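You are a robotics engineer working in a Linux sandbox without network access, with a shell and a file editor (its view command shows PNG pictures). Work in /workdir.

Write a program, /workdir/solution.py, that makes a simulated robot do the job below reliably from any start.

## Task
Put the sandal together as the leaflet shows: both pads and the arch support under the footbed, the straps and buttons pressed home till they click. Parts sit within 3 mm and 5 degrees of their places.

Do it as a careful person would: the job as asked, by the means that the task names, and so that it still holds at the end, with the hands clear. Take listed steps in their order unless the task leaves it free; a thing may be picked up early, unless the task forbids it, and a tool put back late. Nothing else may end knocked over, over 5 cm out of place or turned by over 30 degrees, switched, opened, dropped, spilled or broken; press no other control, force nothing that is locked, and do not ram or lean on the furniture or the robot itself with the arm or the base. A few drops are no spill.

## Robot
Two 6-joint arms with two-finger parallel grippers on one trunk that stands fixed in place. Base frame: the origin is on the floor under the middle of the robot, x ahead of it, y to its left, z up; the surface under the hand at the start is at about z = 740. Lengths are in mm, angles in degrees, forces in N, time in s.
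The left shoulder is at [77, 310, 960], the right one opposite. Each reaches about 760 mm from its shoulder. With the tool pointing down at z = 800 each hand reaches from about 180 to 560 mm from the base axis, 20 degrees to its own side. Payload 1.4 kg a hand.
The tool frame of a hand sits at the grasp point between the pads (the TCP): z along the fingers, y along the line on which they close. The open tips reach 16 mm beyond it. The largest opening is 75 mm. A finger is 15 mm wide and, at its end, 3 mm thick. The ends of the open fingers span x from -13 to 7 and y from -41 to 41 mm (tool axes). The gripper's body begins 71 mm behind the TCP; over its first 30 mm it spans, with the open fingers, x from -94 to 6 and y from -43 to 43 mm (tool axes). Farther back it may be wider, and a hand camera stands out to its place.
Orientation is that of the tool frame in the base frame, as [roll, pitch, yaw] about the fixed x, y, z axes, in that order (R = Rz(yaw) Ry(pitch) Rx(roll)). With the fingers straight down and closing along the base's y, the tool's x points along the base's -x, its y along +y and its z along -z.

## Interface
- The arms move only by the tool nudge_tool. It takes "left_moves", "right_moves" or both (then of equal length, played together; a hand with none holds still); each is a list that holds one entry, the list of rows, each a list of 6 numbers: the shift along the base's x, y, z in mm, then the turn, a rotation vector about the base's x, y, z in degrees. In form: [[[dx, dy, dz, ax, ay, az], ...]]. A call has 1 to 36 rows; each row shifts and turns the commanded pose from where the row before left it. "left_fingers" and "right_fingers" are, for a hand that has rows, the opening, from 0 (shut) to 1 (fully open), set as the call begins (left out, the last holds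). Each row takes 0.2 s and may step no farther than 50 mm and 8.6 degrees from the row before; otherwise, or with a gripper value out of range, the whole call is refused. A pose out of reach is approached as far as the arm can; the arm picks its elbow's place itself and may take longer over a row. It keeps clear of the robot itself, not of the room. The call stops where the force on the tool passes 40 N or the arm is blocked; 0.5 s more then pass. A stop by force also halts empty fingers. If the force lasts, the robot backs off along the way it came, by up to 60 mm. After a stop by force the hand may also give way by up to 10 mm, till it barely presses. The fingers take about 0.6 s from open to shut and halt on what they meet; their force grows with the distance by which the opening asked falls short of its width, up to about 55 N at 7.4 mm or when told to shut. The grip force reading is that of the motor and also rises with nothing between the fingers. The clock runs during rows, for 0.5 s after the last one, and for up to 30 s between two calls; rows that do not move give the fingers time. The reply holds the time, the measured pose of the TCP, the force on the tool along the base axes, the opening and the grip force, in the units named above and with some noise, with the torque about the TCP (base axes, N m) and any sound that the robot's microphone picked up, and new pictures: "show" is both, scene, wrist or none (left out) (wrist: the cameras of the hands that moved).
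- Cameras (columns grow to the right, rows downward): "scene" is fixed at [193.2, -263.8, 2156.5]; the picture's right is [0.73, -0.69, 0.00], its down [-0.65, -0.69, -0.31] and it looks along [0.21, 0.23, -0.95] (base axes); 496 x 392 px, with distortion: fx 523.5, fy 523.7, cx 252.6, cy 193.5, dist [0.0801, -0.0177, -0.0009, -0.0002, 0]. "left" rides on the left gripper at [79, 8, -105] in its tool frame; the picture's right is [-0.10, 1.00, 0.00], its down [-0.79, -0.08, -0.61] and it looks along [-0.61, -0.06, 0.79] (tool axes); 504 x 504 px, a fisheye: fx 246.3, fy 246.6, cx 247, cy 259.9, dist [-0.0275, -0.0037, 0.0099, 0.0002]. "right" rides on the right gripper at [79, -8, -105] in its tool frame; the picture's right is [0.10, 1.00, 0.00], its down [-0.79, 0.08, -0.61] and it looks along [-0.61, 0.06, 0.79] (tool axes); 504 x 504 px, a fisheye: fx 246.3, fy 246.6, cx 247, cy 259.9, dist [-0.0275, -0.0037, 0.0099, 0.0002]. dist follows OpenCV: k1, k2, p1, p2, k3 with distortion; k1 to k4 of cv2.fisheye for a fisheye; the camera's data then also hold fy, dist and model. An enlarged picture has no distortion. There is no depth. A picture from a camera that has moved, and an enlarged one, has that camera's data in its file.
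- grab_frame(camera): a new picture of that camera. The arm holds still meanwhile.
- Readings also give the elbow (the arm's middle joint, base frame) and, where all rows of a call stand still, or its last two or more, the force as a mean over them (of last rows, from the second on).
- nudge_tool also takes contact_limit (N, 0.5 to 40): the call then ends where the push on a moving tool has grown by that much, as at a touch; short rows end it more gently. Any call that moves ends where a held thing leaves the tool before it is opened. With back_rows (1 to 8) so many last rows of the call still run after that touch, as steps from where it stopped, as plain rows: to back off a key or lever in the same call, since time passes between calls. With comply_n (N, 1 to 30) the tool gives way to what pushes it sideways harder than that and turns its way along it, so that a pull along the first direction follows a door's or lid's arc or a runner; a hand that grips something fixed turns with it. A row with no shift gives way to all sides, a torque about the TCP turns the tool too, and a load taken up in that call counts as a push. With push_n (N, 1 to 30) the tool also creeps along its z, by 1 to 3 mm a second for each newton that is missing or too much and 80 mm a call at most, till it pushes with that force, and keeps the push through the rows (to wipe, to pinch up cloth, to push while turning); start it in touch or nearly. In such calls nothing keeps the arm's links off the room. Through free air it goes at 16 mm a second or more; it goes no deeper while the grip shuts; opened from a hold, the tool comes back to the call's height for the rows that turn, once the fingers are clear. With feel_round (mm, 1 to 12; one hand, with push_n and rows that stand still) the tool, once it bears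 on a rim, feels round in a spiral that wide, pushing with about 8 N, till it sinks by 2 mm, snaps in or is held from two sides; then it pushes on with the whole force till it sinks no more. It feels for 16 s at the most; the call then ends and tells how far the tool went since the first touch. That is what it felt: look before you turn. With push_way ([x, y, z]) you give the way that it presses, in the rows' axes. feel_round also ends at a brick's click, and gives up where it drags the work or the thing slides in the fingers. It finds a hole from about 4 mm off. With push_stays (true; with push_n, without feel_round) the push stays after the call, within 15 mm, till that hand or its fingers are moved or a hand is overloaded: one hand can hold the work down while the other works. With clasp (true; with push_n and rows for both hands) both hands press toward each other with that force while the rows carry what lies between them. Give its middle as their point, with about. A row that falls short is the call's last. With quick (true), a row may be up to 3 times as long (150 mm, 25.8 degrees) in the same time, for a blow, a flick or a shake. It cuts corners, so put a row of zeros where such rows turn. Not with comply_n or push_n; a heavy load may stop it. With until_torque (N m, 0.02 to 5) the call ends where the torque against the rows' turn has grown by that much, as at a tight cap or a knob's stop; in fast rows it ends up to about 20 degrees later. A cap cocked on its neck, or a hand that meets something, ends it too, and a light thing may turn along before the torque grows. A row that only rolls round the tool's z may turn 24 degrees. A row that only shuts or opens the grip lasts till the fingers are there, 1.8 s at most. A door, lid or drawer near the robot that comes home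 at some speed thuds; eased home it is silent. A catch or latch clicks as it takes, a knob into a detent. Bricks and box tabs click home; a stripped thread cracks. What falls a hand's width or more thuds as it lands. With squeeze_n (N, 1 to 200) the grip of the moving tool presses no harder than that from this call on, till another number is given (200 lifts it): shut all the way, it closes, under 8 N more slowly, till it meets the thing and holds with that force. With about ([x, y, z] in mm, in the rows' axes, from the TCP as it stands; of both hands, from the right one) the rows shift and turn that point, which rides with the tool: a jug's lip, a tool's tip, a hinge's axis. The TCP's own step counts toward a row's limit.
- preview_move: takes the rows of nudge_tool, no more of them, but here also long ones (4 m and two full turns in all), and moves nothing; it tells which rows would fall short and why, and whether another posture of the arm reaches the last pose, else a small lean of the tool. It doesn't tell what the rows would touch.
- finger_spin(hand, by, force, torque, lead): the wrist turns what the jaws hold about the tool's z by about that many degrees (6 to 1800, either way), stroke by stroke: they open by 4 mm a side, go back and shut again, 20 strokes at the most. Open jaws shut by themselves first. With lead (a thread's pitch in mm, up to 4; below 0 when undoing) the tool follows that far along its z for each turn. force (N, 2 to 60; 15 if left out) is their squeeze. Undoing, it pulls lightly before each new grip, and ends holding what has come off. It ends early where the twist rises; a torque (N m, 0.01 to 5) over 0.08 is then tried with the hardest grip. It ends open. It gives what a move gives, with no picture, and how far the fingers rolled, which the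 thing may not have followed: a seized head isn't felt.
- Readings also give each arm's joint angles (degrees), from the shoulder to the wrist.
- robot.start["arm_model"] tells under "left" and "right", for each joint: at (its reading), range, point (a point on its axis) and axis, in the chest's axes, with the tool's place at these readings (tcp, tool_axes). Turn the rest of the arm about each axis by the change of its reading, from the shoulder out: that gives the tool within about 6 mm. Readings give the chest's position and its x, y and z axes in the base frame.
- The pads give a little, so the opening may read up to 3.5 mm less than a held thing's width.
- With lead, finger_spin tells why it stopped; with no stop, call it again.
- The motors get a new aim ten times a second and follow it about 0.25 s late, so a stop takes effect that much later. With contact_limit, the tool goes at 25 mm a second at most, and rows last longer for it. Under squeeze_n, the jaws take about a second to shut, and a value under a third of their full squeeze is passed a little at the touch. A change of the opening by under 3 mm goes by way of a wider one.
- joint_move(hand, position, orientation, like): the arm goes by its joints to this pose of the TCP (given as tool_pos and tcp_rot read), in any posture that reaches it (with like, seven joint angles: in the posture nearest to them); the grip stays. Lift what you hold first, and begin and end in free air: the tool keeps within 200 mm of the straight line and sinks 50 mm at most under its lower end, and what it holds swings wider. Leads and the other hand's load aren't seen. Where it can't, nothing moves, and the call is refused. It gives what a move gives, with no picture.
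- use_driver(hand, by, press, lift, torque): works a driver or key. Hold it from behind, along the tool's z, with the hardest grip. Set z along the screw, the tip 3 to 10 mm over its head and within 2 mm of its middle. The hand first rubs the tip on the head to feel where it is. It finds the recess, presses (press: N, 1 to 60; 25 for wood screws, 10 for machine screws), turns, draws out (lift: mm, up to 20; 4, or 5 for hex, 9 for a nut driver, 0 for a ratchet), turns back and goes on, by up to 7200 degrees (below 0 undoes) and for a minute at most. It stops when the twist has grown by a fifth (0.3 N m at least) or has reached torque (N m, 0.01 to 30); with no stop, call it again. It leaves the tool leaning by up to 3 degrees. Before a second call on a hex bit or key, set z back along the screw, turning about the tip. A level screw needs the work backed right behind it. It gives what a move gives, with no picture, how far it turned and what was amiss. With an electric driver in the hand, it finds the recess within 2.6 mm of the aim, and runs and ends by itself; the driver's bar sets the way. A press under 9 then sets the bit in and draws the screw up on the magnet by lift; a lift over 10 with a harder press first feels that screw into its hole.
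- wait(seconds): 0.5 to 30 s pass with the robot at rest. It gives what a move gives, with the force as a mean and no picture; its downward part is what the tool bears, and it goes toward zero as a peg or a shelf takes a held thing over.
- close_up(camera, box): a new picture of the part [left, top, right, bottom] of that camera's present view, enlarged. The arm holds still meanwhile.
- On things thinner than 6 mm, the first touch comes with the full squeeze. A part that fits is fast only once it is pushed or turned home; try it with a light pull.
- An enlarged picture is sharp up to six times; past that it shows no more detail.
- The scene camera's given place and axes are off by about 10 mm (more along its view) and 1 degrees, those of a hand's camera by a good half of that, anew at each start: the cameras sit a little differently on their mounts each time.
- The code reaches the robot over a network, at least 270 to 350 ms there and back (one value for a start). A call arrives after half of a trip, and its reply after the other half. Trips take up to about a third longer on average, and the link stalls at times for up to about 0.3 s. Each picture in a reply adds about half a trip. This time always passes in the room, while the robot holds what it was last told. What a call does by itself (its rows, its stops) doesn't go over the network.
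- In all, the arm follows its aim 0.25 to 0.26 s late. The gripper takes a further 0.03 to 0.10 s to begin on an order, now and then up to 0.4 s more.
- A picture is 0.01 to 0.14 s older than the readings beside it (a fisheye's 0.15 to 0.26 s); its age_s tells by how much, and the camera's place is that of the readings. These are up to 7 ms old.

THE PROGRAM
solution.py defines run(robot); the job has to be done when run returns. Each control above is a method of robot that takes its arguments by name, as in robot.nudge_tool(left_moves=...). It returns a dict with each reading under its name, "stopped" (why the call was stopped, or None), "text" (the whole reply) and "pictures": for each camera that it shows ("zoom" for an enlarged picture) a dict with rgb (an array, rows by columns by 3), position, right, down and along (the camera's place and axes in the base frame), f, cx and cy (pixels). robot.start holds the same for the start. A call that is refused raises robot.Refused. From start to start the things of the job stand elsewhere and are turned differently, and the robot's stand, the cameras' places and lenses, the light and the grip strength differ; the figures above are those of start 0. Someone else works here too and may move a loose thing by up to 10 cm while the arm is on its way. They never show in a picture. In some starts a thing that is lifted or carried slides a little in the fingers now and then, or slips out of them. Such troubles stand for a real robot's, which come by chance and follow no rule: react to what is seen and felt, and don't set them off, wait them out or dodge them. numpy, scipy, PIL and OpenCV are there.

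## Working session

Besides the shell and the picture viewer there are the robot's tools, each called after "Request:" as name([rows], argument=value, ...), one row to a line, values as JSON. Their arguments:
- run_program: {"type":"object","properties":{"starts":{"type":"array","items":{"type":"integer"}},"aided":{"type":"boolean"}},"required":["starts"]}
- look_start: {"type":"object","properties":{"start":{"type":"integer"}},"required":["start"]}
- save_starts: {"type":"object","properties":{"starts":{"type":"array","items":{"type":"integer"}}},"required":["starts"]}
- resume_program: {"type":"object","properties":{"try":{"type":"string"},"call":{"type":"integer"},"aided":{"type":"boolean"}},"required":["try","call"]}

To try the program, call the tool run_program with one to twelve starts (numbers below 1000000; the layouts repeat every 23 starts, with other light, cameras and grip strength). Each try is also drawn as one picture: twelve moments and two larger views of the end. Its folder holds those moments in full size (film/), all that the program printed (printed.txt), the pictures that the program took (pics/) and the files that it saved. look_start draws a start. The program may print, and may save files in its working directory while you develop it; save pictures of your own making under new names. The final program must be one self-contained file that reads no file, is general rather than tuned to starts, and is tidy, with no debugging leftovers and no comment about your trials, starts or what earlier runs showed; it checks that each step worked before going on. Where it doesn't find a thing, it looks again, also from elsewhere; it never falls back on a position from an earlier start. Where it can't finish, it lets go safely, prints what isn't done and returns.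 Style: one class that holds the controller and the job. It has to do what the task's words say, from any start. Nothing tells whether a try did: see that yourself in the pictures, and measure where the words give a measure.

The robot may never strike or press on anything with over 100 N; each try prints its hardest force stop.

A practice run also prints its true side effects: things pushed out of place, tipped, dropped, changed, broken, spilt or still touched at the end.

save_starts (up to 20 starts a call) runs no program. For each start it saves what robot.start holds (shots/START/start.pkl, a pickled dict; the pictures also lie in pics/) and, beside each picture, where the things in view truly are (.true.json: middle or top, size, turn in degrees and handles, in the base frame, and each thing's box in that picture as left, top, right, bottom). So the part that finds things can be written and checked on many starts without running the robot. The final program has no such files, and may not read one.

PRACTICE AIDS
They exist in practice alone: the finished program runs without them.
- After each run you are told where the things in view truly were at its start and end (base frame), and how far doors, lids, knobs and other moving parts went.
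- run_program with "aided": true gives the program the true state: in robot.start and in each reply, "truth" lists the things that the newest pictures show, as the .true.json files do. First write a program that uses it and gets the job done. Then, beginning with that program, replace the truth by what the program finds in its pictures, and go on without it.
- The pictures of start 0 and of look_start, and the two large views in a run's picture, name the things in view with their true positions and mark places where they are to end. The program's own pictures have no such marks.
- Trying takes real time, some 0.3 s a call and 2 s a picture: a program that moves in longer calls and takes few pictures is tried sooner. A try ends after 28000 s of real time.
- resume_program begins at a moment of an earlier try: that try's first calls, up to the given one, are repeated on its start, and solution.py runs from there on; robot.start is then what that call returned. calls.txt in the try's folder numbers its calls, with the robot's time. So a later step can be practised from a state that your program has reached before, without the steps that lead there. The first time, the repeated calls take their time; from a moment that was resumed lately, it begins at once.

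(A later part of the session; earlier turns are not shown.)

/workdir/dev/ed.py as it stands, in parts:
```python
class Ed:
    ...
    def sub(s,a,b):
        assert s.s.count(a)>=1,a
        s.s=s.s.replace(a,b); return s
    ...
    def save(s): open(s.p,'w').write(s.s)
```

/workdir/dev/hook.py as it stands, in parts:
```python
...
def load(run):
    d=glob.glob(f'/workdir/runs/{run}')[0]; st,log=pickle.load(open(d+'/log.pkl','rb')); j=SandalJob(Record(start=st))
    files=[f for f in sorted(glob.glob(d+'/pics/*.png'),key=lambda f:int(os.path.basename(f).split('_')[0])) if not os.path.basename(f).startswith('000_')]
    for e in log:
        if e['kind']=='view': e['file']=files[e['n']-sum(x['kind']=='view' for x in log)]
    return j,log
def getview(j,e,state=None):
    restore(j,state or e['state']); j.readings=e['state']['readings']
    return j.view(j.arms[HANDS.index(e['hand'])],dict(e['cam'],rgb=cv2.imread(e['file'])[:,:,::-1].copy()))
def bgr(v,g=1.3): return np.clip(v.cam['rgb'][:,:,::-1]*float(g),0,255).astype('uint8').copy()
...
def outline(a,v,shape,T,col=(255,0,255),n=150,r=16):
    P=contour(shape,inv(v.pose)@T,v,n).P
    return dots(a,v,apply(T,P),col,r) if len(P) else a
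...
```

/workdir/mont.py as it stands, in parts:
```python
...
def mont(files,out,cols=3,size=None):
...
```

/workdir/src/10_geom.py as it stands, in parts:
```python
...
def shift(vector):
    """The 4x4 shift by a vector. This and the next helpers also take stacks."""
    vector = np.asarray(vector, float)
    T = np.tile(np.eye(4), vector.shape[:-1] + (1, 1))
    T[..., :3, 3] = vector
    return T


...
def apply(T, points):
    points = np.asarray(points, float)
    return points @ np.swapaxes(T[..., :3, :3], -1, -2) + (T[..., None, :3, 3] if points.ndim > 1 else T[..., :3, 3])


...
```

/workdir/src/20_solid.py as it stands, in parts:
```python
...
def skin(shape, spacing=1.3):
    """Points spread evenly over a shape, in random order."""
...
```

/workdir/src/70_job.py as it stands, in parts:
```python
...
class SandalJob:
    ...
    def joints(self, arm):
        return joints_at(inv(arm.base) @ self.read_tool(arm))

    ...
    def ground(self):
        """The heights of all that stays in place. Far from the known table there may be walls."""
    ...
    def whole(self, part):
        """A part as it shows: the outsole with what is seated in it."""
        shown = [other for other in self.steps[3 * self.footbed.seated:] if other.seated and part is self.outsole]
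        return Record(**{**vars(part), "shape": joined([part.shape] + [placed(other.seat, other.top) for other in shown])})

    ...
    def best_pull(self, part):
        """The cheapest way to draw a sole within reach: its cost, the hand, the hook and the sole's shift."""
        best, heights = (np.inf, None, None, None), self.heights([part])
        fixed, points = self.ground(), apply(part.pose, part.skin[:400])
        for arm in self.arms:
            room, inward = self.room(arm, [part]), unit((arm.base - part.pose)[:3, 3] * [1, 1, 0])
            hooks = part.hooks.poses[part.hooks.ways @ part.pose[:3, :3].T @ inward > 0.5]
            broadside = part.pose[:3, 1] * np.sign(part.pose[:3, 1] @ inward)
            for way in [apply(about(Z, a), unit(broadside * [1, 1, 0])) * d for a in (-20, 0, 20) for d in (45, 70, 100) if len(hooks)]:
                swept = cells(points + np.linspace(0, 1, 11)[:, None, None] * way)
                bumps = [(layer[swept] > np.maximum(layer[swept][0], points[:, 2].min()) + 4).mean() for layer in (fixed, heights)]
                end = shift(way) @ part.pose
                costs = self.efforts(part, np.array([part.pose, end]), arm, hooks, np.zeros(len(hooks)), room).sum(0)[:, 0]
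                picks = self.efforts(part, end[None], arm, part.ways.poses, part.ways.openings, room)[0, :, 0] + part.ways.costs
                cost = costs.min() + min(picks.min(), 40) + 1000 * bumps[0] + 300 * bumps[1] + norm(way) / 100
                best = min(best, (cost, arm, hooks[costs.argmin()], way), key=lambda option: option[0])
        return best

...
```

```bash
cd /workdir && cat dev/hook.py dev/sol_main.py dev/lib.py dev/ed.py dev/t_aim.py dev/t_feas.py dev/t_map.py dev/t_pk.py; ls runs | tail -20
```

```text
# dev harness: logs views and states
exec(open('/workdir/dev/lib.py').read())
import copy,traceback
def snap(j):
    return dict(arms=[dict(errors=a.errors,mount=a.mount,grey=a.grey,grip=a.grip,held=a.held and a.held.name,parked=a.parked,lag=a.lag,sag=a.sag,goal=a.goal,samples=a.samples,span=a.span) for a in j.arms],
      parts=[{k:v for k,v in vars(p).items() if k in('pose','seated')} for p in j.parts+j.boards+[j.leaflet]],sockets=j.sockets,
      readings={k:v for k,v in j.readings.items() if k not in('pictures','truth')})
def restore(j,s):
    for a,d in zip(j.arms,s['arms']): vars(a).update(d); a.held=next((p for p in j.parts if p.name==d['held']),None)
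    for p,d in zip(j.parts+j.boards+[j.leaflet],s['parts']): vars(p).update(d)
    j.sockets=s['sockets']; j.readings=s['readings']
class Spy:
    def __init__(s,robot,job): s.robot=robot; s.job=job; s.start=robot.start; s.Refused=robot.Refused; s.n=0
    def __getattr__(s,name):
        def call(**k):
            r=getattr(s.robot,name)(**k); s.n+=1
            s.job.log.append(dict(kind='call',name=name,call=s.n,args=k,by=[f.name for f in traceback.extract_stack()[-6:-1]],reply={a:b for a,b in r.items() if a!='pictures'}))
            if r.get('stopped') or r.get('heard'): say('     #%d'%s.n,r.get('stopped') or '',r.get('heard') or '')
            return r
        return call
def say(*a): print(*a,file=open('notes.txt','a'))
def fmt(v,n=1): return '['+' '.join('%.*f'%(n,x) for x in v)+']'
class Dev(SandalJob):
    def __init__(s,robot): s.log=[]; s.tag=''; s.npic=0; super().__init__(Spy(robot,s))
    def view(s,arm,cam):
        v=super().view(arm,cam); c={k:x for k,x in cam.items() if k!='rgb'}
        s.log.append(dict(kind='view',hand=arm.hand,cam=c,n=s.npic,call=s.robot.n,state=snap(s),by=[f.name for f in traceback.extract_stack()[-6:-1]],tag=s.tag)); s.npic+=1; return v
    def note(s,kind,part,f=None):
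        f=f or Record(); s.log.append(dict(kind=kind,state=snap(s),part=part.name,found={k:v for k,v in vars(f).items()},call=s.robot.n)); o=''
        arm=next((a for a in s.arms if a.held),None) or next((a for a in s.arms if not a.parked),s.arms[0])
        if kind in('locate','pregrasp'): o='d'+fmt(gap(f.pose@shift(part.middle),part.pose@shift(part.middle)))+' tilt %.0f'%angle(f.pose[:3,2],Z)
        elif kind=='grip': o=fmt(gap(f.pose,np.eye(4)))
        elif kind=='aim': o=fmt(gap(f.pose@part.seat,s.outsole.pose@part.seat))
        elif kind=='closed': o='w %.1f'%s.width(arm)
        elif kind=='work': o=fmt(f.pose[:3,3],0)
        elif 'pose' in vars(f) and arm.held: o=fmt(gap(s.tool(arm)@inv(arm.grip),f.pose))+' F'+fmt(s.readings[arm.hand+'_force'],0)
        say('#%d %s %s %s'%(s.robot.n,part.name[:4] if 'button' not in part.name else 'b'+part.name[14:17],kind,o),*('%s=%.2f'%(k,v) if isinstance(v,float) else '%s=%s'%(k,v) for k,v in vars(f).items() if k not in('pose','information','drift','hits')))
    def dump(s): pickle.dump((s.robot.start,s.log),open('log.pkl','wb'))
def load(run):
    d=glob.glob(f'/workdir/runs/{run}')[0]; st,log=pickle.load(open(d+'/log.pkl','rb')); j=SandalJob(Record(start=st))
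    files=[f for f in sorted(glob.glob(d+'/pics/*.png'),key=lambda f:int(os.path.basename(f).split('_')[0])) if not os.path.basename(f).startswith('000_')]
    for e in log:
        if e['kind']=='view': e['file']=files[e['n']-sum(x['kind']=='view' for x in log)]
    return j,log
def getview(j,e,state=None):
    restore(j,state or e['state']); j.readings=e['state']['readings']
    return j.view(j.arms[HANDS.index(e['hand'])],dict(e['cam'],rgb=cv2.imread(e['file'])[:,:,::-1].copy()))
def bgr(v,g=1.3): return np.clip(v.cam['rgb'][:,:,::-1]*float(g),0,255).astype('uint8').copy()
def dots(a,v,P,col=(0,255,0),r=14):
    for u in project(v.cam,apply(inv(v.pose),P)):
        if np.abs(u).max()<2000: cv2.circle(a,(int(u[0]*16+.5),int(u[1]*16+.5)),r,col,-1,cv2.LINE_AA,4)
    return a
def outline(a,v,shape,T,col=(255,0,255),n=150,r=16):
    P=contour(shape,inv(v.pose)@T,v,n).P
    return dots(a,v,apply(T,P),col,r) if len(P) else a
def truth(s):
    out=[]
    for s2 in (s%23,s%23+23):
      for f in glob.glob(f'/workdir/shots/{s2}/pics/*.true.json'):
        for t in json.load(open(f))['things']:
            if not any(u['name']==t['name'] and norm(np.subtract(u['centre'],t['centre']))<15 for u in out): out.append(t)
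    return out
def gauge(j,tr):
    A=[];B=[]
    for b in j.boards:
        t=min([t for t in tr if 'board' in t['name']],key=lambda t:norm(t['centre']-b.pose[:3,3])); A.append(t['centre'][:2]+[749]); B.append(b.pose[:3,3])
    A=np.array(A);B=np.array(B); W=shift(B.mean(0))@about(Z,heading(B[1]-B[0])-heading(A[1]-A[0]))@shift(-A.mean(0))
    for t in tr: t['c']=apply(W,t['centre']); t['y']=t['yaw']+heading(W[:3,0])
    return W
def match(part,tr):
    return min([t for t in tr if part.name.split()[0] in t['name'] and 'board' not in t['name']],key=lambda t:norm(t['c']-apply(part.pose,part.middle)))
exec(open('/workdir/dev/hook.py').read())
def run(robot):
    j=Dev(robot)
    try: j.assemble()
    finally: j.dump()
import os; os.environ["OMP_NUM_THREADS"]=os.environ["OPENBLAS_NUM_THREADS"]="1"
import sys,pickle,glob,time,json,os
for _f in sorted(glob.glob('/workdir/src/*.py')): exec(compile(open(_f).read(),_f,'exec'))
np.set_printoptions(precision=2,suppress=True,linewidth=200)
sys.path.insert(0,'/workdir')
from mont import mont
class Ed:
    def __init__(s,p): s.p='/workdir/'+p; s.s=open(s.p).read()
    def sub(s,a,b):
        assert s.s.count(a)>=1,a
        s.s=s.s.replace(a,b); return s
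    def cut(s,a,b,new):
        i=s.s.index(a); k=s.s.index(b,i+1) if b else len(s.s); s.s=s.s[:i]+new+s.s[k:]; return s
    def save(s): open(s.p,'w').write(s.s)
exec(open('/workdir/dev/hook.py').read())
def aims(run,name,lo=0,hi=9999):
    j,log=load(run)
    for i,e in enumerate(log):
        if e['kind']=='aim' and e['part'].startswith(name) and lo<=e['call']<=hi:
            vs=[x for x in log[:i] if x['kind']=='view'][-2:]
            if name=='foot': vs=vs[1:]
            views=[getview(j,x,e['state']) for x in vs]
            arm=views[0].arm; part=arm.held
            for v in views: v.blockers=[apply(inv(v.pose)@j.held_pose(arm),part.shape.V)[part.shape.triangles]]
            yield j,e,arm,part,views
if __name__=='__main__':
    ims=[]
    for j,e,arm,part,views in aims(sys.argv[1],sys.argv[2],int(sys.argv[3]),int(sys.argv[4])):
        v=views[-1]; a=bgr(v,2.2); raw=a.copy(); outline(a,v,j.whole(j.outsole).shape,e['found']['pose'],n=200,r=14); v.blockers=[]; outline(a,v,part.shape,j.held_pose(arm),(255,255,0),100,14); ims+=[raw,a]
    mont(ims[:4],'/workdir/pics/a.png',2,600)
exec(open('/workdir/dev/hook.py').read())
j=SandalJob(Record(start=pickle.load(open('/workdir/shots/0/start.pkl','rb'))))
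def layouts():
  for f in sorted(glob.glob('/workdir/runs/*/resurvey.pkl'),key=lambda f:int(f.split('start')[1].split('/')[0])%23):
    s=int(f.split('start')[1].split('/')[0]); restore(j,pickle.load(open(f,'rb'))); tr=truth(s); gauge(j,tr)
    for p in j.parts:
        if p.radius<40 and match(p,tr)['tilt']<1: c=apply(p.pose,p.middle); p.pose=shift(c)@swing(p.pose[:3,2],Z)@shift(-p.pose[:3,3])@p.pose@shift(-p.middle)
        p.pose=j.settled(p,p.pose)
    yield s%23
if __name__=='__main__':
  ims=[]
  for s in layouts():
    for p in j.parts:
        if min(j.efforts(p,p.pose[None],a,room=j.room(a,[p])).min() for a in j.arms)<9: continue
        c=apply(p.pose,p.middle); a=min(j.arms,key=lambda a:norm((a.base[:3,3]-c)[:2])); r=(c-a.base[:3,3])*[1,1,0]
        print(s,p.name[:7],c.round(),'r%d'%norm(r),'x-axis off radial %d'%min(angle(p.pose[:3,0],r),angle(-p.pose[:3,0],r)),'tilt%d'%angle(p.pose[:3,2],Z),'noroom %.1f'%j.efforts(p,p.pose[None],a).min())
        H=j.heights(); im=cv2.applyColorMap(np.uint8(np.clip(np.sqrt(np.maximum(H-740,0))*25,0,255)),cv2.COLORMAP_TURBO); i,k=cells(c)
        cv2.circle(im,(int(k),int(i)),3,(255,255,255),-1); cv2.line(im,(int(k),int(i)),tuple(int(x) for x in cells(c-unit(r)*150)[::-1]),(255,255,255))
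        im=cv2.getRectSubPix(im,(200,200),(float(k),float(i)))[::-1,::-1].copy(); cv2.putText(im,f'{s} {p.name[:5]}',(3,14),0,.5,(255,255,255)); ims.append(im)
  mont(ims,'/workdir/pics/a.png',5,300)
exec(open('/workdir/dev/t_feas.py').read().split("if __name__")[0])
def draw(j,extra=()):
    H=j.ground(); im=cv2.cvtColor(np.uint8(np.clip(110+(H-740)*5,0,200)),cv2.COLOR_GRAY2BGR); im[~j.table_top()&(H<741)]=80
    col={'outs':(0,0,0),'foot':(90,150,200),'heel':(0,120,255),'ball':(0,230,230),'arch':(255,200,255),'toe ':(0,0,255),'midd':(255,255,255),'inst':(255,80,0),'butt':(0,255,0)}
    for p in j.parts: im[cells(apply(p.pose,p.skin))]=col[p.name[:4]]
    for P,c in extra: im[cells(P)]=c
    for a in j.arms: cv2.circle(im,tuple(int(x) for x in cells(a.base[:3,3])[::-1]),245,(0,255,255))
    return im[130:490,70:810][::-1,::-1].copy()
if __name__=='__main__':
  ims={}
  for s in layouts():
    im=draw(j); cv2.putText(im,str(s),(3,25),0,1,(0,255,255),2); ims[s]=im
  mont(list(ims.values()),'/workdir/pics/a.png',4,480)
exec(open('/workdir/dev/t_feas.py').read().split("if __name__")[0])
if __name__=='__main__':
  print([(p.name[:4],len(p.grips),len(p.ways.grip),int((p.ways.costs<4).sum())) for p in j.parts])
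  print([ (k,round(o),round(c,1)) for k,o,c in zip(j.outsole.ways.grip.tolist(),j.outsole.ways.openings.tolist(),j.outsole.ways.costs.tolist()) if c<4])
  for s in layouts():
    out=[]
    for p in j.parts:
        w=p.ways; E=np.array([j.efforts(p,p.pose[None],a,w.poses,w.openings,j.room(a,[p]))[0].min(-1) for a in j.arms])+w.costs
        if E.min()>6:
            h,k=np.unravel_index(E.argmin(),E.shape); c=apply(p.pose,p.middle); r=min(norm((a.base[:3,3]-c)[:2]) for a in j.arms)
            out.append('%s r%d %.0f (skew %.0f%s)'%(p.name[:4],r,E.min(),w.costs[k],' pinch' if p.seating[w.grip[k]]==np.inf else ''))
    if out: print(s,'; '.join(out))
014_start140
014_start141
014_start142
014_start144
014_start145
014_start159
014_start160
015_start141
015_start151
016_start141
017_start141
018_start141
018_start151
019_start151
020_start162
020_start163
020_start164
020_start165
020_start166
020_start168
```

```bash
cd /workdir && cat > /tmp/e.py <<'E'
import sys; sys.path.insert(0,'/workdir/dev')
from ed import Ed
Ed('src/70_job.py').sub("""        fixed, points = self.ground(), apply(part.pose, part.skin[:400])
""","""        fixed, points = self.ground(), apply(part.pose, part.skin[:400])
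        underside = points[part.skin[:400, 2] < 0.5, 2].max()
""").sub("np.maximum(layer[swept][0], points[:, 2].min()) + 4","np.maximum(layer[swept][0], underside) + 4").save()
E
python /tmp/e.py; cp dev/sol_main.py solution.py
```

```text
(no output)
```

Request:
run_program(starts=[164,166,169,174,176,180], aided=true)

```text
start 164: the program ran to its end; ended at 730 s after 364 calls; force stops 0; side effects: none; picture: runs/021_start164/film.png
truly, at the start (base frame, mm): sandal outsole middle [468.0, -36.0, 749.0], turned -175.0 degrees; heel pad middle [273.0, 120.0, 747.0], turned -140.0 degrees; ball pad middle [611.0, 107.0, 747.0], turned -146.0 degrees; arch support middle [375.0, 74.0, 756.0], turned -24.0 degrees; footbed middle [368.0, 449.0, 749.0], turned -50.0 degrees; instep strap middle [423.0, -382.0, 792.0], turned 76.0 degrees; middle strap middle [446.0, -203.0, 776.0], turned -95.0 degrees; toe strap middle [577.0, -379.0, 771.0], turned -123.0 degrees; strap button middle [315.0, -305.0, 755.0], turned 99.0 degrees; strap button middle [438.0, -455.0, 755.0], turned 124.0 degrees; footbed board middle [438.0, 208.0, 744.0], turned -90.0 degrees; strap board middle [436.0, -410.0, 750.0], turned -88.0 degrees
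truly, at the end (base frame, mm): sandal outsole middle [467.0, -36.0, 749.0], turned -175.0 degrees; footbed middle [466.0, -36.0, 761.0], turned -175.0 degrees; instep strap middle [471.0, -28.0, 792.0], turned -175.0 degrees; middle strap middle [428.0, -38.0, 785.0], turned 5.0 degrees; toe strap middle [384.0, -45.0, 776.0], turned 5.0 degrees; strap button middle [428.0, -38.0, 822.0], turned 47.0 degrees; strap button middle [471.0, -28.0, 836.0], turned -9.0 degrees; footbed board middle [438.0, 208.0, 744.0], turned -90.0 degrees; strap board middle [436.0, -410.0, 750.0], turned -88.0 degrees
Setback: the button of the instep strap is not where it was seen.

start 166: the program ran to its end; ended at 1029 s after 524 calls; force stops 0; side effects: none; picture: runs/021_start166/film.png
truly, at the start (base frame, mm): sandal outsole middle [398.0, -45.0, 749.0], turned -32.0 degrees; heel pad middle [646.0, -94.0, 747.0], turned 1.0 degrees; ball pad middle [253.0, 158.0, 747.0], turned 99.0 degrees; arch support middle [365.0, 240.0, 756.0], turned -12.0 degrees; footbed middle [547.0, 228.0, 758.0], turned -136.0 degrees; instep strap middle [615.0, -265.0, 783.0], turned 21.0 degrees; middle strap middle [368.0, -490.0, 785.0], turned 114.0 degrees; toe strap middle [393.0, -271.0, 771.0], turned -32.0 degrees; strap button middle [393.0, -564.0, 746.0], turned 2.0 degrees; strap button middle [374.0, -405.0, 755.0], turned 175.0 degrees; strap board middle [438.0, -412.0, 750.0], turned -90.0 degrees; footbed board middle [453.0, 258.0, 744.0], turned -92.0 degrees
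truly, at the end (base frame, mm): sandal outsole middle [378.0, -35.0, 749.0], turned -135.0 degrees; footbed middle [378.0, -35.0, 761.0], turned -135.0 degrees; instep strap middle [375.0, -27.0, 792.0], turned 45.0 degrees; middle strap middle [349.0, -62.0, 785.0], turned -135.0 degrees; toe strap middle [320.0, -96.0, 776.0], turned 45.0 degrees; strap button middle [375.0, -27.0, 836.0], turned -93.0 degrees; strap button middle [349.0, -62.0, 822.0], turned 44.0 degrees; footbed board middle [453.0, 258.0, 744.0], turned -92.0 degrees; strap board middle [438.0, -412.0, 750.0], turned -90.0 degrees
Setback: the middle strap is not where it was seen.
Setback: the button of the instep strap does not go into its place.

start 169: the program ran to its end; ended at 625 s after 256 calls; force stops 0; side effects: none; picture: runs/021_start169/film.png
truly, at the start (base frame, mm): sandal outsole middle [440.0, -38.0, 749.0], turned -90.0 degrees; heel pad middle [290.0, -91.0, 747.0], turned -92.0 degrees; ball pad middle [308.0, 345.0, 756.0], turned -51.0 degrees; arch support middle [292.0, 49.0, 747.0], turned -135.0 degrees; footbed middle [531.0, 295.0, 758.0], turned 148.0 degrees; instep strap middle [569.0, -241.0, 783.0], turned -180.0 degrees; middle strap middle [299.0, -237.0, 785.0], turned 85.0 degrees; toe strap middle [398.0, -349.0, 775.0], turned -132.0 degrees; strap button middle [227.0, -369.0, 746.0], turned 50.0 degrees; strap button middle [516.0, -357.0, 755.0], turned -112.0 degrees; footbed board middle [399.0, 281.0, 744.0], turned -98.0 degrees; strap board middle [388.0, -362.0, 750.0], turned -90.0 degrees; sandal leaflet middle [699.0, -160.0, 873.0], turned -90.0 degrees
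truly, at the end (base frame, mm): sandal outsole middle [452.0, 0.0, 749.0], turned -134.0 degrees; heel pad middle [513.0, 64.0, 753.0], turned -34.0 degrees; ball pad middle [308.0, 345.0, 756.0], turned -51.0 degrees; arch support middle [220.0, -3.0, 747.0], turned -128.0 degrees; footbed middle [531.0, 295.0, 758.0], turned 148.0 degrees; instep strap middle [569.0, -241.0, 783.0], turned -180.0 degrees; middle strap middle [299.0, -237.0, 785.0], turned 85.0 degrees; toe strap middle [398.0, -349.0, 775.0], turned -132.0 degrees; strap button middle [227.0, -369.0, 746.0], turned 50.0 degrees; strap button middle [516.0, -357.0, 755.0], turned -112.0 degrees; strap board middle [388.0, -362.0, 750.0], turned -90.0 degrees; footbed board middle [399.0, 281.0, 744.0], turned -98.0 degrees
Setback: the arch support is not where it was seen.
Setback: the fingers have missed the arch support.
Setback: the fingers have missed the arch support.
Setback: the arch support is not where it was seen.

start 174: the program ran to its end; ended at 846 s after 417 calls; force stops 0; side effects: none; picture: runs/021_start174/film.png
truly, at the start (base frame, mm): sandal outsole middle [432.0, -29.0, 749.0], turned 19.0 degrees; heel pad middle [376.0, 407.0, 756.0], turned -59.0 degrees; ball pad middle [252.0, 162.0, 756.0], turned 72.0 degrees; arch support middle [284.0, 356.0, 756.0], turned -60.0 degrees; footbed middle [480.0, 207.0, 758.0], turned -151.0 degrees; instep strap middle [562.0, -254.0, 787.0], turned -93.0 degrees; middle strap middle [401.0, -293.0, 785.0], turned -26.0 degrees; toe strap middle [457.0, -478.0, 766.0], turned 101.0 degrees; strap button middle [524.0, -197.0, 755.0], turned -95.0 degrees; strap button middle [362.0, -428.0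, 755.0], turned 148.0 degrees; footbed board middle [363.0, 292.0, 744.0], turned -87.0 degrees; strap board middle [398.0, -325.0, 750.0], turned -86.0 degrees
truly, at the end (base frame, mm): sandal outsole middle [432.0, -29.0, 749.0], turned 19.0 degrees; footbed middle [433.0, -28.0, 761.0], turned 19.0 degrees; instep strap middle [431.0, -38.0, 792.0], turned 18.0 degrees; middle strap middle [470.0, -18.0, 785.0], turned -161.0 degrees; toe strap middle [511.0, -1.0, 776.0], turned -161.0 degrees; strap button middle [470.0, -18.0, 822.0], turned -119.0 degrees; strap button middle [431.0, -38.0, 836.0], turned -46.0 degrees; footbed board middle [363.0, 292.0, 744.0], turned -87.0 degrees; strap board middle [398.0, -325.0, 750.0], turned -86.0 degrees
Setback: the arch support is not where it was seen.
Setback: the arch support has slipped out of the left hand.

start 176: the program ran to its end; ended at 217 s after 100 calls; force stops 3, the hardest at 40 N; side effects: sa arch is still touched; picture: runs/021_start176/film.png
truly, at the start (base frame, mm): sandal outsole middle [554.0, -29.0, 749.0], turned -98.0 degrees; heel pad middle [552.0, 375.0, 756.0], turned 15.0 degrees; ball pad middle [575.0, 202.0, 756.0], turned 76.0 degrees; arch support middle [552.0, 266.0, 756.0], turned -161.0 degrees; footbed middle [386.0, -51.0, 749.0], turned -94.0 degrees; instep strap middle [293.0, -232.0, 787.0], turned -89.0 degrees; middle strap middle [408.0, -253.0, 785.0], turned 77.0 degrees; toe strap middle [343.0, -380.0, 775.0], turned 86.0 degrees; strap button middle [497.0, -398.0, 755.0], turned -124.0 degrees; strap button middle [589.0, -370.0, 746.0], turned 71.0 degrees; footbed board middle [458.0, 308.0, 744.0], turned -96.0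 degrees; strap board middle [425.0, -349.0, 750.0], turned -89.0 degrees
truly, at the end (base frame, mm): sandal outsole middle [554.0, -29.0, 749.0], turned -98.0 degrees; heel pad middle [567.0, 60.0, 753.0], turned -76.0 degrees; ball pad middle [575.0, 202.0, 756.0], turned 76.0 degrees; arch support middle [262.0, 299.0, 1009.0], turned -180.0 degrees; footbed middle [386.0, -51.0, 749.0], turned -94.0 degrees; instep strap middle [293.0, -232.0, 787.0], turned -89.0 degrees; middle strap middle [408.0, -253.0, 785.0], turned 77.0 degrees; toe strap middle [343.0, -380.0, 775.0], turned 86.0 degrees; strap button middle [497.0, -398.0, 755.0], turned -124.0 degrees; strap button middle [589.0, -370.0, 746.0], turned 71.0 degrees; strap board middle [425.0, -349.0, 750.0], turned -89.0 degrees; footbed board middle [458.0, 308.0, 744.0], turned -96.0 degrees
Setback: the outsole is not where it was seen.
Setback: stopped in row 3 (left hand): the force on the tool passed its limit at 40 N (the readings are from after the stop); the commanded pose is now the measured one.
Setback: stopped in row 3 (left hand): the force on the tool passed its limit at 40 N (the readings are from after the stop); the commanded pose is now the measured one.
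Setback: stopped in row 3 (left hand): the force on the tool passed its limit at 40 N (the readings are from after the stop); the commanded pose is now the measured one.

start 180: the program ran to its end; ended at 590 s after 245 calls; force stops 0; side effects: none; picture: runs/021_start180/film.png
truly, at the start (base frame, mm): sandal outsole middle [542.0, -245.0, 749.0], turned -98.0 degrees; heel pad middle [375.0, -101.0, 747.0], turned -42.0 degrees; ball pad middle [381.0, 175.0, 756.0], turned -75.0 degrees; arch support middle [336.0, 21.0, 756.0], turned -4.0 degrees; footbed middle [527.0, 74.0, 758.0], turned 62.0 degrees; instep strap middle [272.0, -410.0, 783.0], turned -178.0 degrees; middle strap middle [411.0, -448.0, 780.0], turned -156.0 degrees; toe strap middle [389.0, -227.0, 766.0], turned -59.0 degrees; strap button middle [280.0, -542.0, 746.0], turned 7.0 degrees; strap button middle [324.0, -687.0, 755.0], turned 145.0 degrees; footbed board middle [458.0, 113.0, 744.0], turned -100.0 degrees; strap board middle [451.0, -589.0, 750.0], turned -91.0 degrees
truly, at the end (base frame, mm): sandal outsole middle [542.0, -245.0, 749.0], turned -98.0 degrees; heel pad middle [555.0, -157.0, 753.0], turned 71.0 degrees; ball pad middle [381.0, 175.0, 756.0], turned -75.0 degrees; arch support middle [339.0, 39.0, 756.0], turned 4.0 degrees; footbed middle [527.0, 74.0, 758.0], turned 62.0 degrees; instep strap middle [272.0, -410.0, 783.0], turned -178.0 degrees; middle strap middle [411.0, -448.0, 780.0], turned -156.0 degrees; toe strap middle [389.0, -227.0, 766.0], turned -59.0 degrees; strap button middle [280.0, -542.0, 746.0], turned 7.0 degrees; strap button middle [324.0, -687.0, 755.0], turned 145.0 degrees; footbed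 board middle [458.0, 113.0, 744.0], turned -100.0 degrees; strap board middle [451.0, -589.0, 750.0], turned -91.0 degrees
Setback: the fingers have missed the arch support.
Setback: the fingers have missed the arch support.
Setback: the fingers have missed the arch support.
Setback: the fingers have missed the arch support.
```

```bash
cd /workdir/runs; grep -v find 021_start169/notes.txt | cut -c1-150; echo; grep -v find 021_start180/notes.txt | cut -c1-150 | head -40
```

```text
#40 outs survey 
#40 outs work [450 -12 740] cost=3.15 stay=18.43
#44 outs locate d[2.7 1.5 -0.4 0.1 -0.4 -0.1] tilt 0 share=0.97
#44 outs plan  hand=1 k=480 cost=5.21 ease=2.07 skew=2.07
#47 outs pregrasp d[-1.8 -1.2 0.9 -0.9 -0.1 0.1] tilt 1 share=0.87
#51 outs closed w 67.5 off=[ 1.8 -0.2 -0.   0.2  0.  -0. ] opening=75.00
#53 outs grip [-0.2 0.2 0.1 -0.1 -0.1 0.0] share=0.86
#53 outs place  place=0 goals=60 cost=3.15
#56 outs grip [0.0 -0.0 -0.0 0.1 -0.1 -0.0] share=0.84
#58 outs down [1.5 -0.8 -1.0 -0.2 -0.5 -0.2] F[-3 -2 9]
#65 outs locate d[0.6 -0.7 2.2 -0.0 0.1 0.1] tilt 0 share=1.00
#70 heel locate d[-0.2 -0.4 -1.1 -0.1 -1.9 16.8] tilt 0 share=0.99
#70 heel plan  hand=0 k=4 cost=0.22 ease=0.00 skew=0.00
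#74 heel pregrasp d[-0.3 -1.1 4.4 0.3 0.3 0.1] tilt 0 share=0.98
#78 heel closed w 32.3 off=[-0.3 -0.1  0.3 -0.1  0.  -0.1] opening=43.98
#80 heel grip [-0.5 -0.1 1.6 0.2 1.0 -0.1] share=0.85
#80 heel place  place=0 goals=1 cost=0.32
#84 heel grip [0.0 0.1 -0.6 0.1 1.1 0.1] share=0.82
#84 heel aim [0.9 -1.7 4.4 0.1 0.5 0.3] share=0.78
#87 heel grip [0.2 0.0 -0.1 0.0 -0.4 0.1] share=0.89
#87 heel aim [0.6 -1.4 4.0 0.1 0.9 0.2] share=0.75
#89 heel ready [-0.2 0.6 11.6 0.1 -0.0 -0.0] F[0 0 2]
#90 heel touch [-0.9 -1.0 -2.7 -0.5 0.2 -0.2] F[0 0 10]
#92 heel grip [-1.7 -0.6 0.3 -0.7 2.0 -0.3] share=0.76
#92 heel aim [0.2 -2.8 1.5 0.0 1.0 0.0] share=0.82
#92 heel seen [-0.0 1.1 -0.6 -2.1 1.3 0.3] F[0 0 10]
#95 heel check  off=0.98 step=[-0.4  0.2  0.4 -0.9 -0.3 -0.2] share=1.00 work=0.84
#100 arch locate d[0.9 0.4 -2.1 -4.4 -6.6 0.8] tilt 31 share=0.41
#100 arch plan  hand=1 k=318 cost=1.42 ease=0.25 skew=0.00
#103 arch pregrasp d[0.3 -0.3 -0.1 -0.0 0.0 -0.1] tilt 31 share=0.00
#138 outs work [354 -36 740] cost=1.78 stay=2.30
#143 outs locate d[3.3 -0.1 -1.2 -1.0 -1.0 0.1] tilt 1 share=0.96
#147 arch locate d[-0.0 0.4 -10.0 -14.3 -12.4 -1.1] tilt 20 share=0.72
#147 arch plan  hand=0 k=269 cost=0.14 ease=0.00 skew=0.00
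#150 arch pregrasp d[-0.3 -1.7 7.5 -6.1 3.8 2.8] tilt 20 share=0.51
#154 arch closed w 0.0 off=[ 0.5  1.   0.6 -0.1  0.1 -0.3] opening=32.00
#190 outs work [354 -36 740] cost=2.03 stay=2.40
#195 outs locate d[2.8 0.4 -1.5 -0.5 -0.8 0.2] tilt 1 share=0.97
#199 arch locate d[-1.5 -3.5 -5.8 14.3 -5.2 -3.5] tilt 17 share=0.69
#199 arch plan  hand=0 k=220 cost=0.14 ease=0.00 skew=0.00
#202 arch pregrasp d[-0.5 -0.1 6.1 -7.3 3.5 3.0] tilt 17 share=0.53
#206 arch closed w 0.1 off=[ 0.3 -0.5 -0.3  0.4 -0.1  0.1] opening=32.00
#242 outs work [330 -36 740] cost=1.71 stay=2.16
#247 outs locate d[2.8 -0.1 -1.4 -0.8 -1.1 0.1] tilt 1 share=0.97
#251 arch locate d[-1.4 -3.7 -4.8 14.8 -3.1 -4.9] tilt 19 share=0.69
#251 arch plan  hand=0 k=220 cost=0.14 ease=0.00 skew=0.00
#254 arch pregrasp d[-0.2 0.2 4.4 -4.9 2.4 3.3] tilt 19 share=0.35

#40 outs survey 
#40 outs work [498 -204 740] cost=10.81 stay=20.12
#44 outs locate d[1.2 0.3 2.6 0.6 -0.1 0.0] tilt 1 share=0.97
#48 heel locate d[1.9 -0.1 -0.8 0.4 -3.2 -1.8] tilt 1 share=0.98
#48 heel plan  hand=1 k=5 cost=0.00 ease=0.00 skew=0.00
#51 heel pregrasp d[0.5 0.1 2.6 0.3 0.6 -0.9] tilt 0 share=0.99
#55 heel closed w 32.0 off=[-0.4 -0.3 -0.8 -0.2  0.   0. ] opening=43.98
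#57 heel grip [-0.2 0.7 0.2 -1.5 0.8 -0.1] share=0.89
#57 heel place  place=0 goals=1 cost=0.14
#61 heel grip [0.2 0.1 -0.6 0.5 0.6 -0.2] share=0.90
#61 heel aim [-0.2 -1.3 3.5 0.4 -0.1 0.2] share=0.80
#64 heel grip [0.1 -0.1 1.0 -1.1 -2.3 -0.0] share=0.83
#64 heel aim [-0.1 -1.5 3.0 0.2 0.3 0.2] share=0.88
#66 heel ready [-0.3 0.4 9.1 -0.0 -0.0 -0.0] F[-9 -4 2]
#67 heel touch [0.5 -2.6 0.8 -1.1 -0.2 -0.3] F[-2 1 10]
#69 heel grip [-2.6 0.6 0.8 1.3 4.3 -0.0] share=0.72
#69 heel aim [0.8 -3.8 2.9 0.9 0.1 -0.3] share=0.67
#69 heel seen [-0.7 0.5 0.2 -5.4 -2.8 0.0] F[-2 1 10]
#72 heel check  off=1.45 step=[ 1.3 -0.4  0.3 -0.  -1.4 -0.5] share=1.00 work=0.76
#76 arch locate d[0.4 2.1 -2.9 15.6 -2.2 -0.2] tilt 56 share=0.64
#76 arch plan  hand=1 k=544 cost=11.18 ease=0.25 skew=0.25
#79 arch pregrasp d[-4.4 -13.7 0.8 -0.3 -0.1 -1.3] tilt 55 share=0.50
#83 arch closed w 0.0 off=[-0.3 -1.4  0.2 -0.2 -0.  -0. ] opening=75.00
#120 outs work [498 -204 740] cost=10.88 stay=19.63
#124 outs locate d[1.1 -1.1 2.1 0.4 -0.2 -0.1] tilt 1 share=0.96
#128 arch locate d[0.7 1.3 -2.3 16.0 -3.3 -0.5] tilt 56 share=0.66
#128 arch plan  hand=1 k=544 cost=10.62 ease=0.25 skew=0.25
#131 arch pregrasp d[-3.9 -8.2 -0.7 -0.2 0.5 -2.1] tilt 56 share=0.54
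#135 arch closed w 0.5 off=[ 0.1  0.2  0.1  0.1  0.1 -0. ] opening=75.00
#172 outs work [498 -204 740] cost=10.88 stay=19.65
#176 outs locate d[0.6 -0.3 2.6 0.4 -0.3 0.1] tilt 1 share=0.95
#180 arch locate d[0.2 1.4 -3.6 15.3 -2.2 -0.4] tilt 55 share=0.64
#180 arch plan  hand=1 k=544 cost=9.28 ease=0.25 skew=0.25
#183 arch pregrasp d[-3.5 -13.4 0.2 -0.2 0.8 -3.4] tilt 55 share=0.46
#187 arch closed w 0.0 off=[-0.5  0.1  1.2  0.1 -0.2  0.2] opening=75.00
#224 outs work [498 -204 740] cost=11.13 stay=19.58
#228 outs locate d[0.7 -0.1 2.7 0.5 -0.5 0.1] tilt 1 share=0.96
#233 arch locate d[0.1 1.7 -0.2 -8.5 -1.3 0.0] tilt 31 share=0.52
#233 arch plan  hand=1 k=220 cost=1.90 ease=0.25 skew=0.00
#237 arch pregrasp d[-0.5 -3.8 1.6 -7.0 2.1 1.9] tilt 24 share=0.55
```

```bash
cd /workdir/runs && grep -v find 021_start176/notes.txt | cut -c1-170
```

```text
#40 outs survey 
#40 outs work [498 -36 740] cost=16.00 stay=26.72
#45 outs locate d[3.4 -0.7 -0.2 0.6 -0.7 0.1] tilt 0 share=0.97
#49 heel locate d[0.4 -0.6 5.6 1.5 -3.4 23.3] tilt 0 share=0.99
#49 heel plan  hand=0 k=8 cost=8.62 ease=5.93 skew=0.00
#52 heel pregrasp d[-3.4 2.1 2.4 -0.0 0.4 -0.0] tilt 0 share=1.00
#56 heel closed w 32.2 off=[-0.3 -0.4  0.2  0.1 -0.1 -0. ] opening=43.98
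#58 heel grip [0.2 0.1 -0.1 0.1 0.5 -0.1] share=1.00
#58 heel place  place=0 goals=1 cost=1.27
#62 heel grip [0.2 0.0 -0.3 0.2 -0.0 0.1] share=0.94
#62 heel aim [1.7 -1.4 4.7 -0.0 0.1 -0.4] share=0.63
#65 heel grip [-0.1 -0.0 0.1 -0.1 0.0 0.1] share=0.96
#65 heel aim [1.1 -0.6 3.6 0.1 0.4 -0.2] share=0.83
#69 heel ready [0.3 0.4 7.8 0.0 0.1 0.2] F[-11 6 2]
#70 heel touch [-0.1 0.0 -1.7 -0.0 0.2 0.2] F[-3 2 11]
#72 heel grip [-5.6 -0.2 2.8 0.2 7.5 0.2] share=0.76
#72 heel aim [1.3 -1.2 1.3 0.0 0.4 -0.4] share=0.76
#72 heel seen [0.8 -2.5 -0.0 7.0 3.2 0.2] F[-3 2 11]
#75 heel check  off=1.70 step=[ 0.6  1.2  0.6  0.7  0.3 -0.7] share=1.00 work=0.92
#79 arch locate d[0.2 0.5 -0.3 15.5 -7.1 0.4] tilt 1 share=0.66
#79 arch plan  hand=0 k=514 cost=4.77 ease=0.00 skew=0.00
#82 arch pregrasp d[-3.7 2.6 1.5 0.6 1.1 0.1] tilt 1 share=0.93
#86 arch closed w 20.7 off=[-1.3  1.  -1.1 -0.1  0.1 -0.1] opening=32.00
#88 arch grip [-0.7 -0.1 0.1 -0.3 -0.2 0.3] share=0.83
#88 arch place  place=0 goals=1 cost=5.21
#92 arch grip [0.4 -0.2 0.0 -0.4 -0.4 0.4] share=0.79
#92 arch aim [5.3 -3.6 4.4 -0.1 0.1 -0.2] share=0.71
#95 arch grip [-0.2 -0.0 -0.2 -0.2 0.5 0.1] share=0.85
#95 arch aim [7.1 -6.6 5.8 -2.3 0.5 0.4] share=0.07
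     #96 stopped in row 3 (left hand): the force on the tool passed its limit at 40 N (the readings are from after the stop); the commanded pose is now the measured one 
     #97 stopped in row 3 (left hand): the force on the tool passed its limit at 40 N (the readings are from after the stop); the commanded pose is now the measured one 
     #98 stopped in row 3 (left hand): the force on the tool passed its limit at 40 N (the readings are from after the stop); the commanded pose is now the measured one 
```

```bash
cd /workdir && cat > dev/t_loc.py <<'E'
exec(open('/workdir/dev/hook.py').read())
def locs(run,name='',lo=0,hi=9999,kinds=('locate',)):
    j,log=load(run)
    for i,e in enumerate(log):
        if e['kind'] in kinds and e['part'].startswith(name) and lo<=e['call']<=hi:
            vs=[x for x in log[:i] if x['kind']=='view'][-2 if e['kind']=='locate' else -1:]
            views=[getview(j,x,e['state']) for x in vs]
            yield j,e,next(p for p in j.parts if p.name==e['part']),views
if __name__=='__main__':
    ims=[]
    for spec in sys.argv[1:]:
        run,name,lo,hi=spec.split(':')
        for j,e,part,views in locs(run,name,int(lo),int(hi),('locate','pregrasp')):
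            for v,d in zip(views,e['found']['drift']):
                a=bgr(v,1.0); outline(a,v,j.whole(part).shape,shift(d)@e['found']['pose'],n=80,r=30); cv2.putText(a,'%s #%d %s %.2f'%(run[-3:],e['call'],e['kind'],e['found']['share']),(5,25),0,.8,(0,255,0),2); ims.append(a)
    mont(ims,'/workdir/pics/a.png',min(len(ims),3 if len(ims)<10 else 4),380)
E
python dev/t_loc.py 021_start169:arch:100:150 021_start180:arch:76:79 021_start176:arch:79:82
```

```text
(no output)
```

View /workdir/pics/a.png

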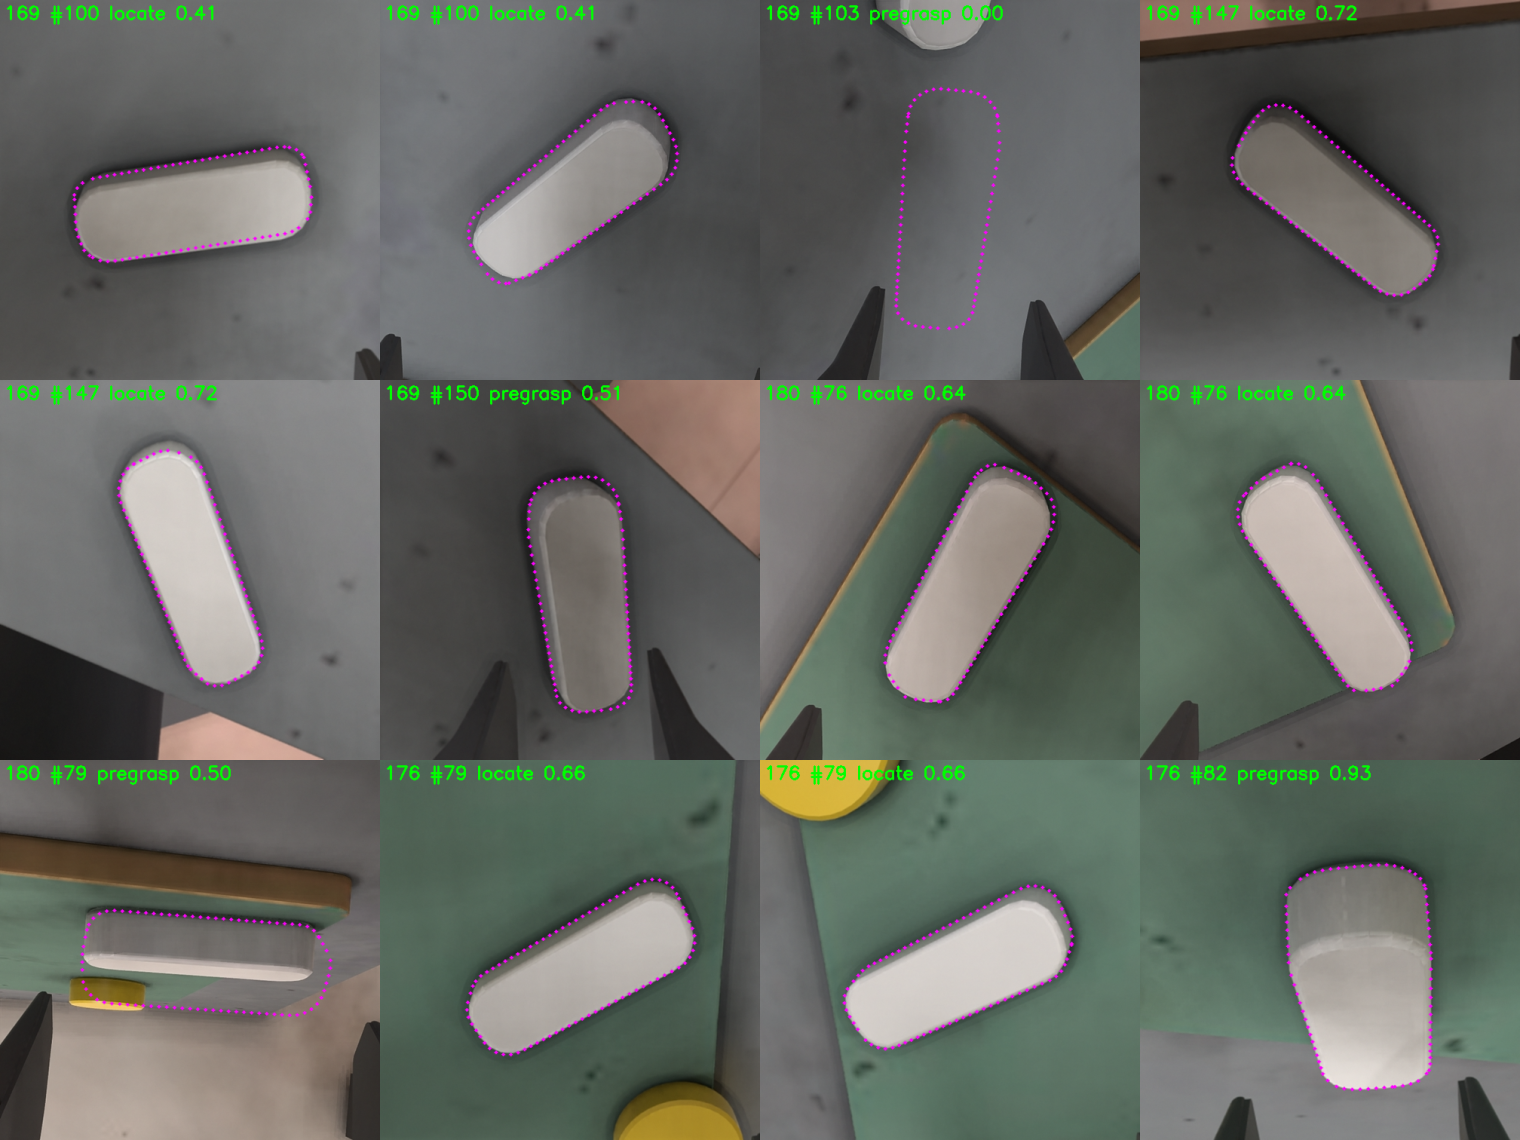

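```bash
cd /workdir && python dev/t_aim.py 021_start176 arch 90 96; python - <<'E'
exec(open('/workdir/dev/hook.py').read())
j,log=load('021_start176')
for e in log:
    if e['kind']=='call' and 86<=e['call']<=100 and e['name']=='nudge_tool':
        r=e['reply']; j.readings=r; a=j.arms[0]
        print(e['call'],e['by'][-4:],'q',j.joints(a).round(1),'pos',r['left_tool_pos'],'F',r['left_force'],r['left_torque'],len(e['args'].get('left_moves',[[]])[0]))
        if e['call']>=96: print(np.array(e['args'].get('left_moves',[[]])[0])[:4])
E
```

```text
86 ['pick', 'set_fingers', 'nudge', 'call'] q [ -7.8  38.7  94.4   8.  -16.  -21.2] pos [546.8, 264.2, 782.4] F [-7.2, -1.1, 1.8] [0.03, 0.06, 0.03] 3
87 ['glide', 'drive', 'nudge', 'call'] q [ -7.7  33.7  93.1  14.  -15.9 -21.2] pos [547.1, 264.5, 818.1] F [0.9, -0.6, -4.7] [0.02, -0.06, 0.1] 4
89 ['follow_route', 'drive', 'nudge', 'call'] q [-26.9  71.3  21.8  68.7  34.9  68.3] pos [548.7, -17.6, 804.0] F [11.9, -6.2, -1.6] [0.13, 0.09, 0.05] 24
90 ['close_in', 'drive', 'nudge', 'call'] q [-27.   71.3  24.   66.3  34.8  67.6] pos [547.6, -18.4, 794.0] F [1.1, 0.6, 1.4] [-0.02, 0.06, -0.06] 3
93 ['close_in', 'drive', 'nudge', 'call'] q [-26.8  75.1  16.3  69.3  35.5  67.7] pos [556.5, -22.6, 796.0] F [-7.8, 5.3, 7.6] [0.19, 0.02, 0.02] 3
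96 ['glide', 'drive', 'nudge', 'call'] q [-26.8  75.6  15.   72.6  35.2  67.7] pos [548.7, -17.3, 794.8] F [-11.3, 5.7, -5.1] [0.06, 0.06, 0.0] 3
[[-1.6   0.89 13.46  0.11  0.21  0.  ]
 [-0.1   0.12  6.66  0.   -0.   -0.  ]
 [-1.73  0.95 -0.46  0.33  0.64 -0.  ]]
97 ['glide', 'drive', 'nudge', 'call'] q [-26.8  73.9  15.2  73.8  35.2  67.7] pos [547.7, -17.4, 809.5] F [-11.1, 5.3, -5.3] [0.01, 0.1, -0.04] 3
[[ 1.7  -0.79 13.62 -0.32 -0.63  0.  ]
 [-1.82  0.99 -0.34  0.33  0.64 -0.  ]
 [-0.05  0.1   6.65  0.    0.   -0.  ]]
98 ['glide', 'drive', 'nudge', 'call'] q [-26.8  72.9  15.2  75.5  35.2  67.7] pos [544.0, -15.5, 817.1] F [-2.4, 2.0, -5.9] [-0.02, 0.06, -0.04] 3
[[-0.09  0.12  6.62  0.01  0.02  0.  ]
 [-0.05  0.1   6.65  0.    0.   -0.  ]
 [-0.07  0.11  6.64  0.    0.   -0.  ]]
99 ['follow_route', 'drive', 'nudge', 'call'] q [ -2.8 -12.2  90.6  92.7  -3.6   0.8] pos [265.7, 301.0, 1024.8] F [1.3, -0.6, 1.2] [-0.06, -0.01, -0.07] 19
[[ 0.    0.    0.    0.    0.    0.  ]
 [ 1.66 27.89 29.73  2.27  1.62  6.23]
 [-4.19 26.84 23.    2.37  2.07  6.07]
 [-7.59 26.95 22.11  2.26  1.99  6.15]]
100 ['follow_route', 'drive', 'nudge', 'call'] q [ -2.8 -12.2  90.6  92.6  -3.7   0.8] pos [265.6, 301.1, 1024.7] F [0.7, 0.2, 0.0] [-0.07, -0.02, -0.06] 0
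[]
```

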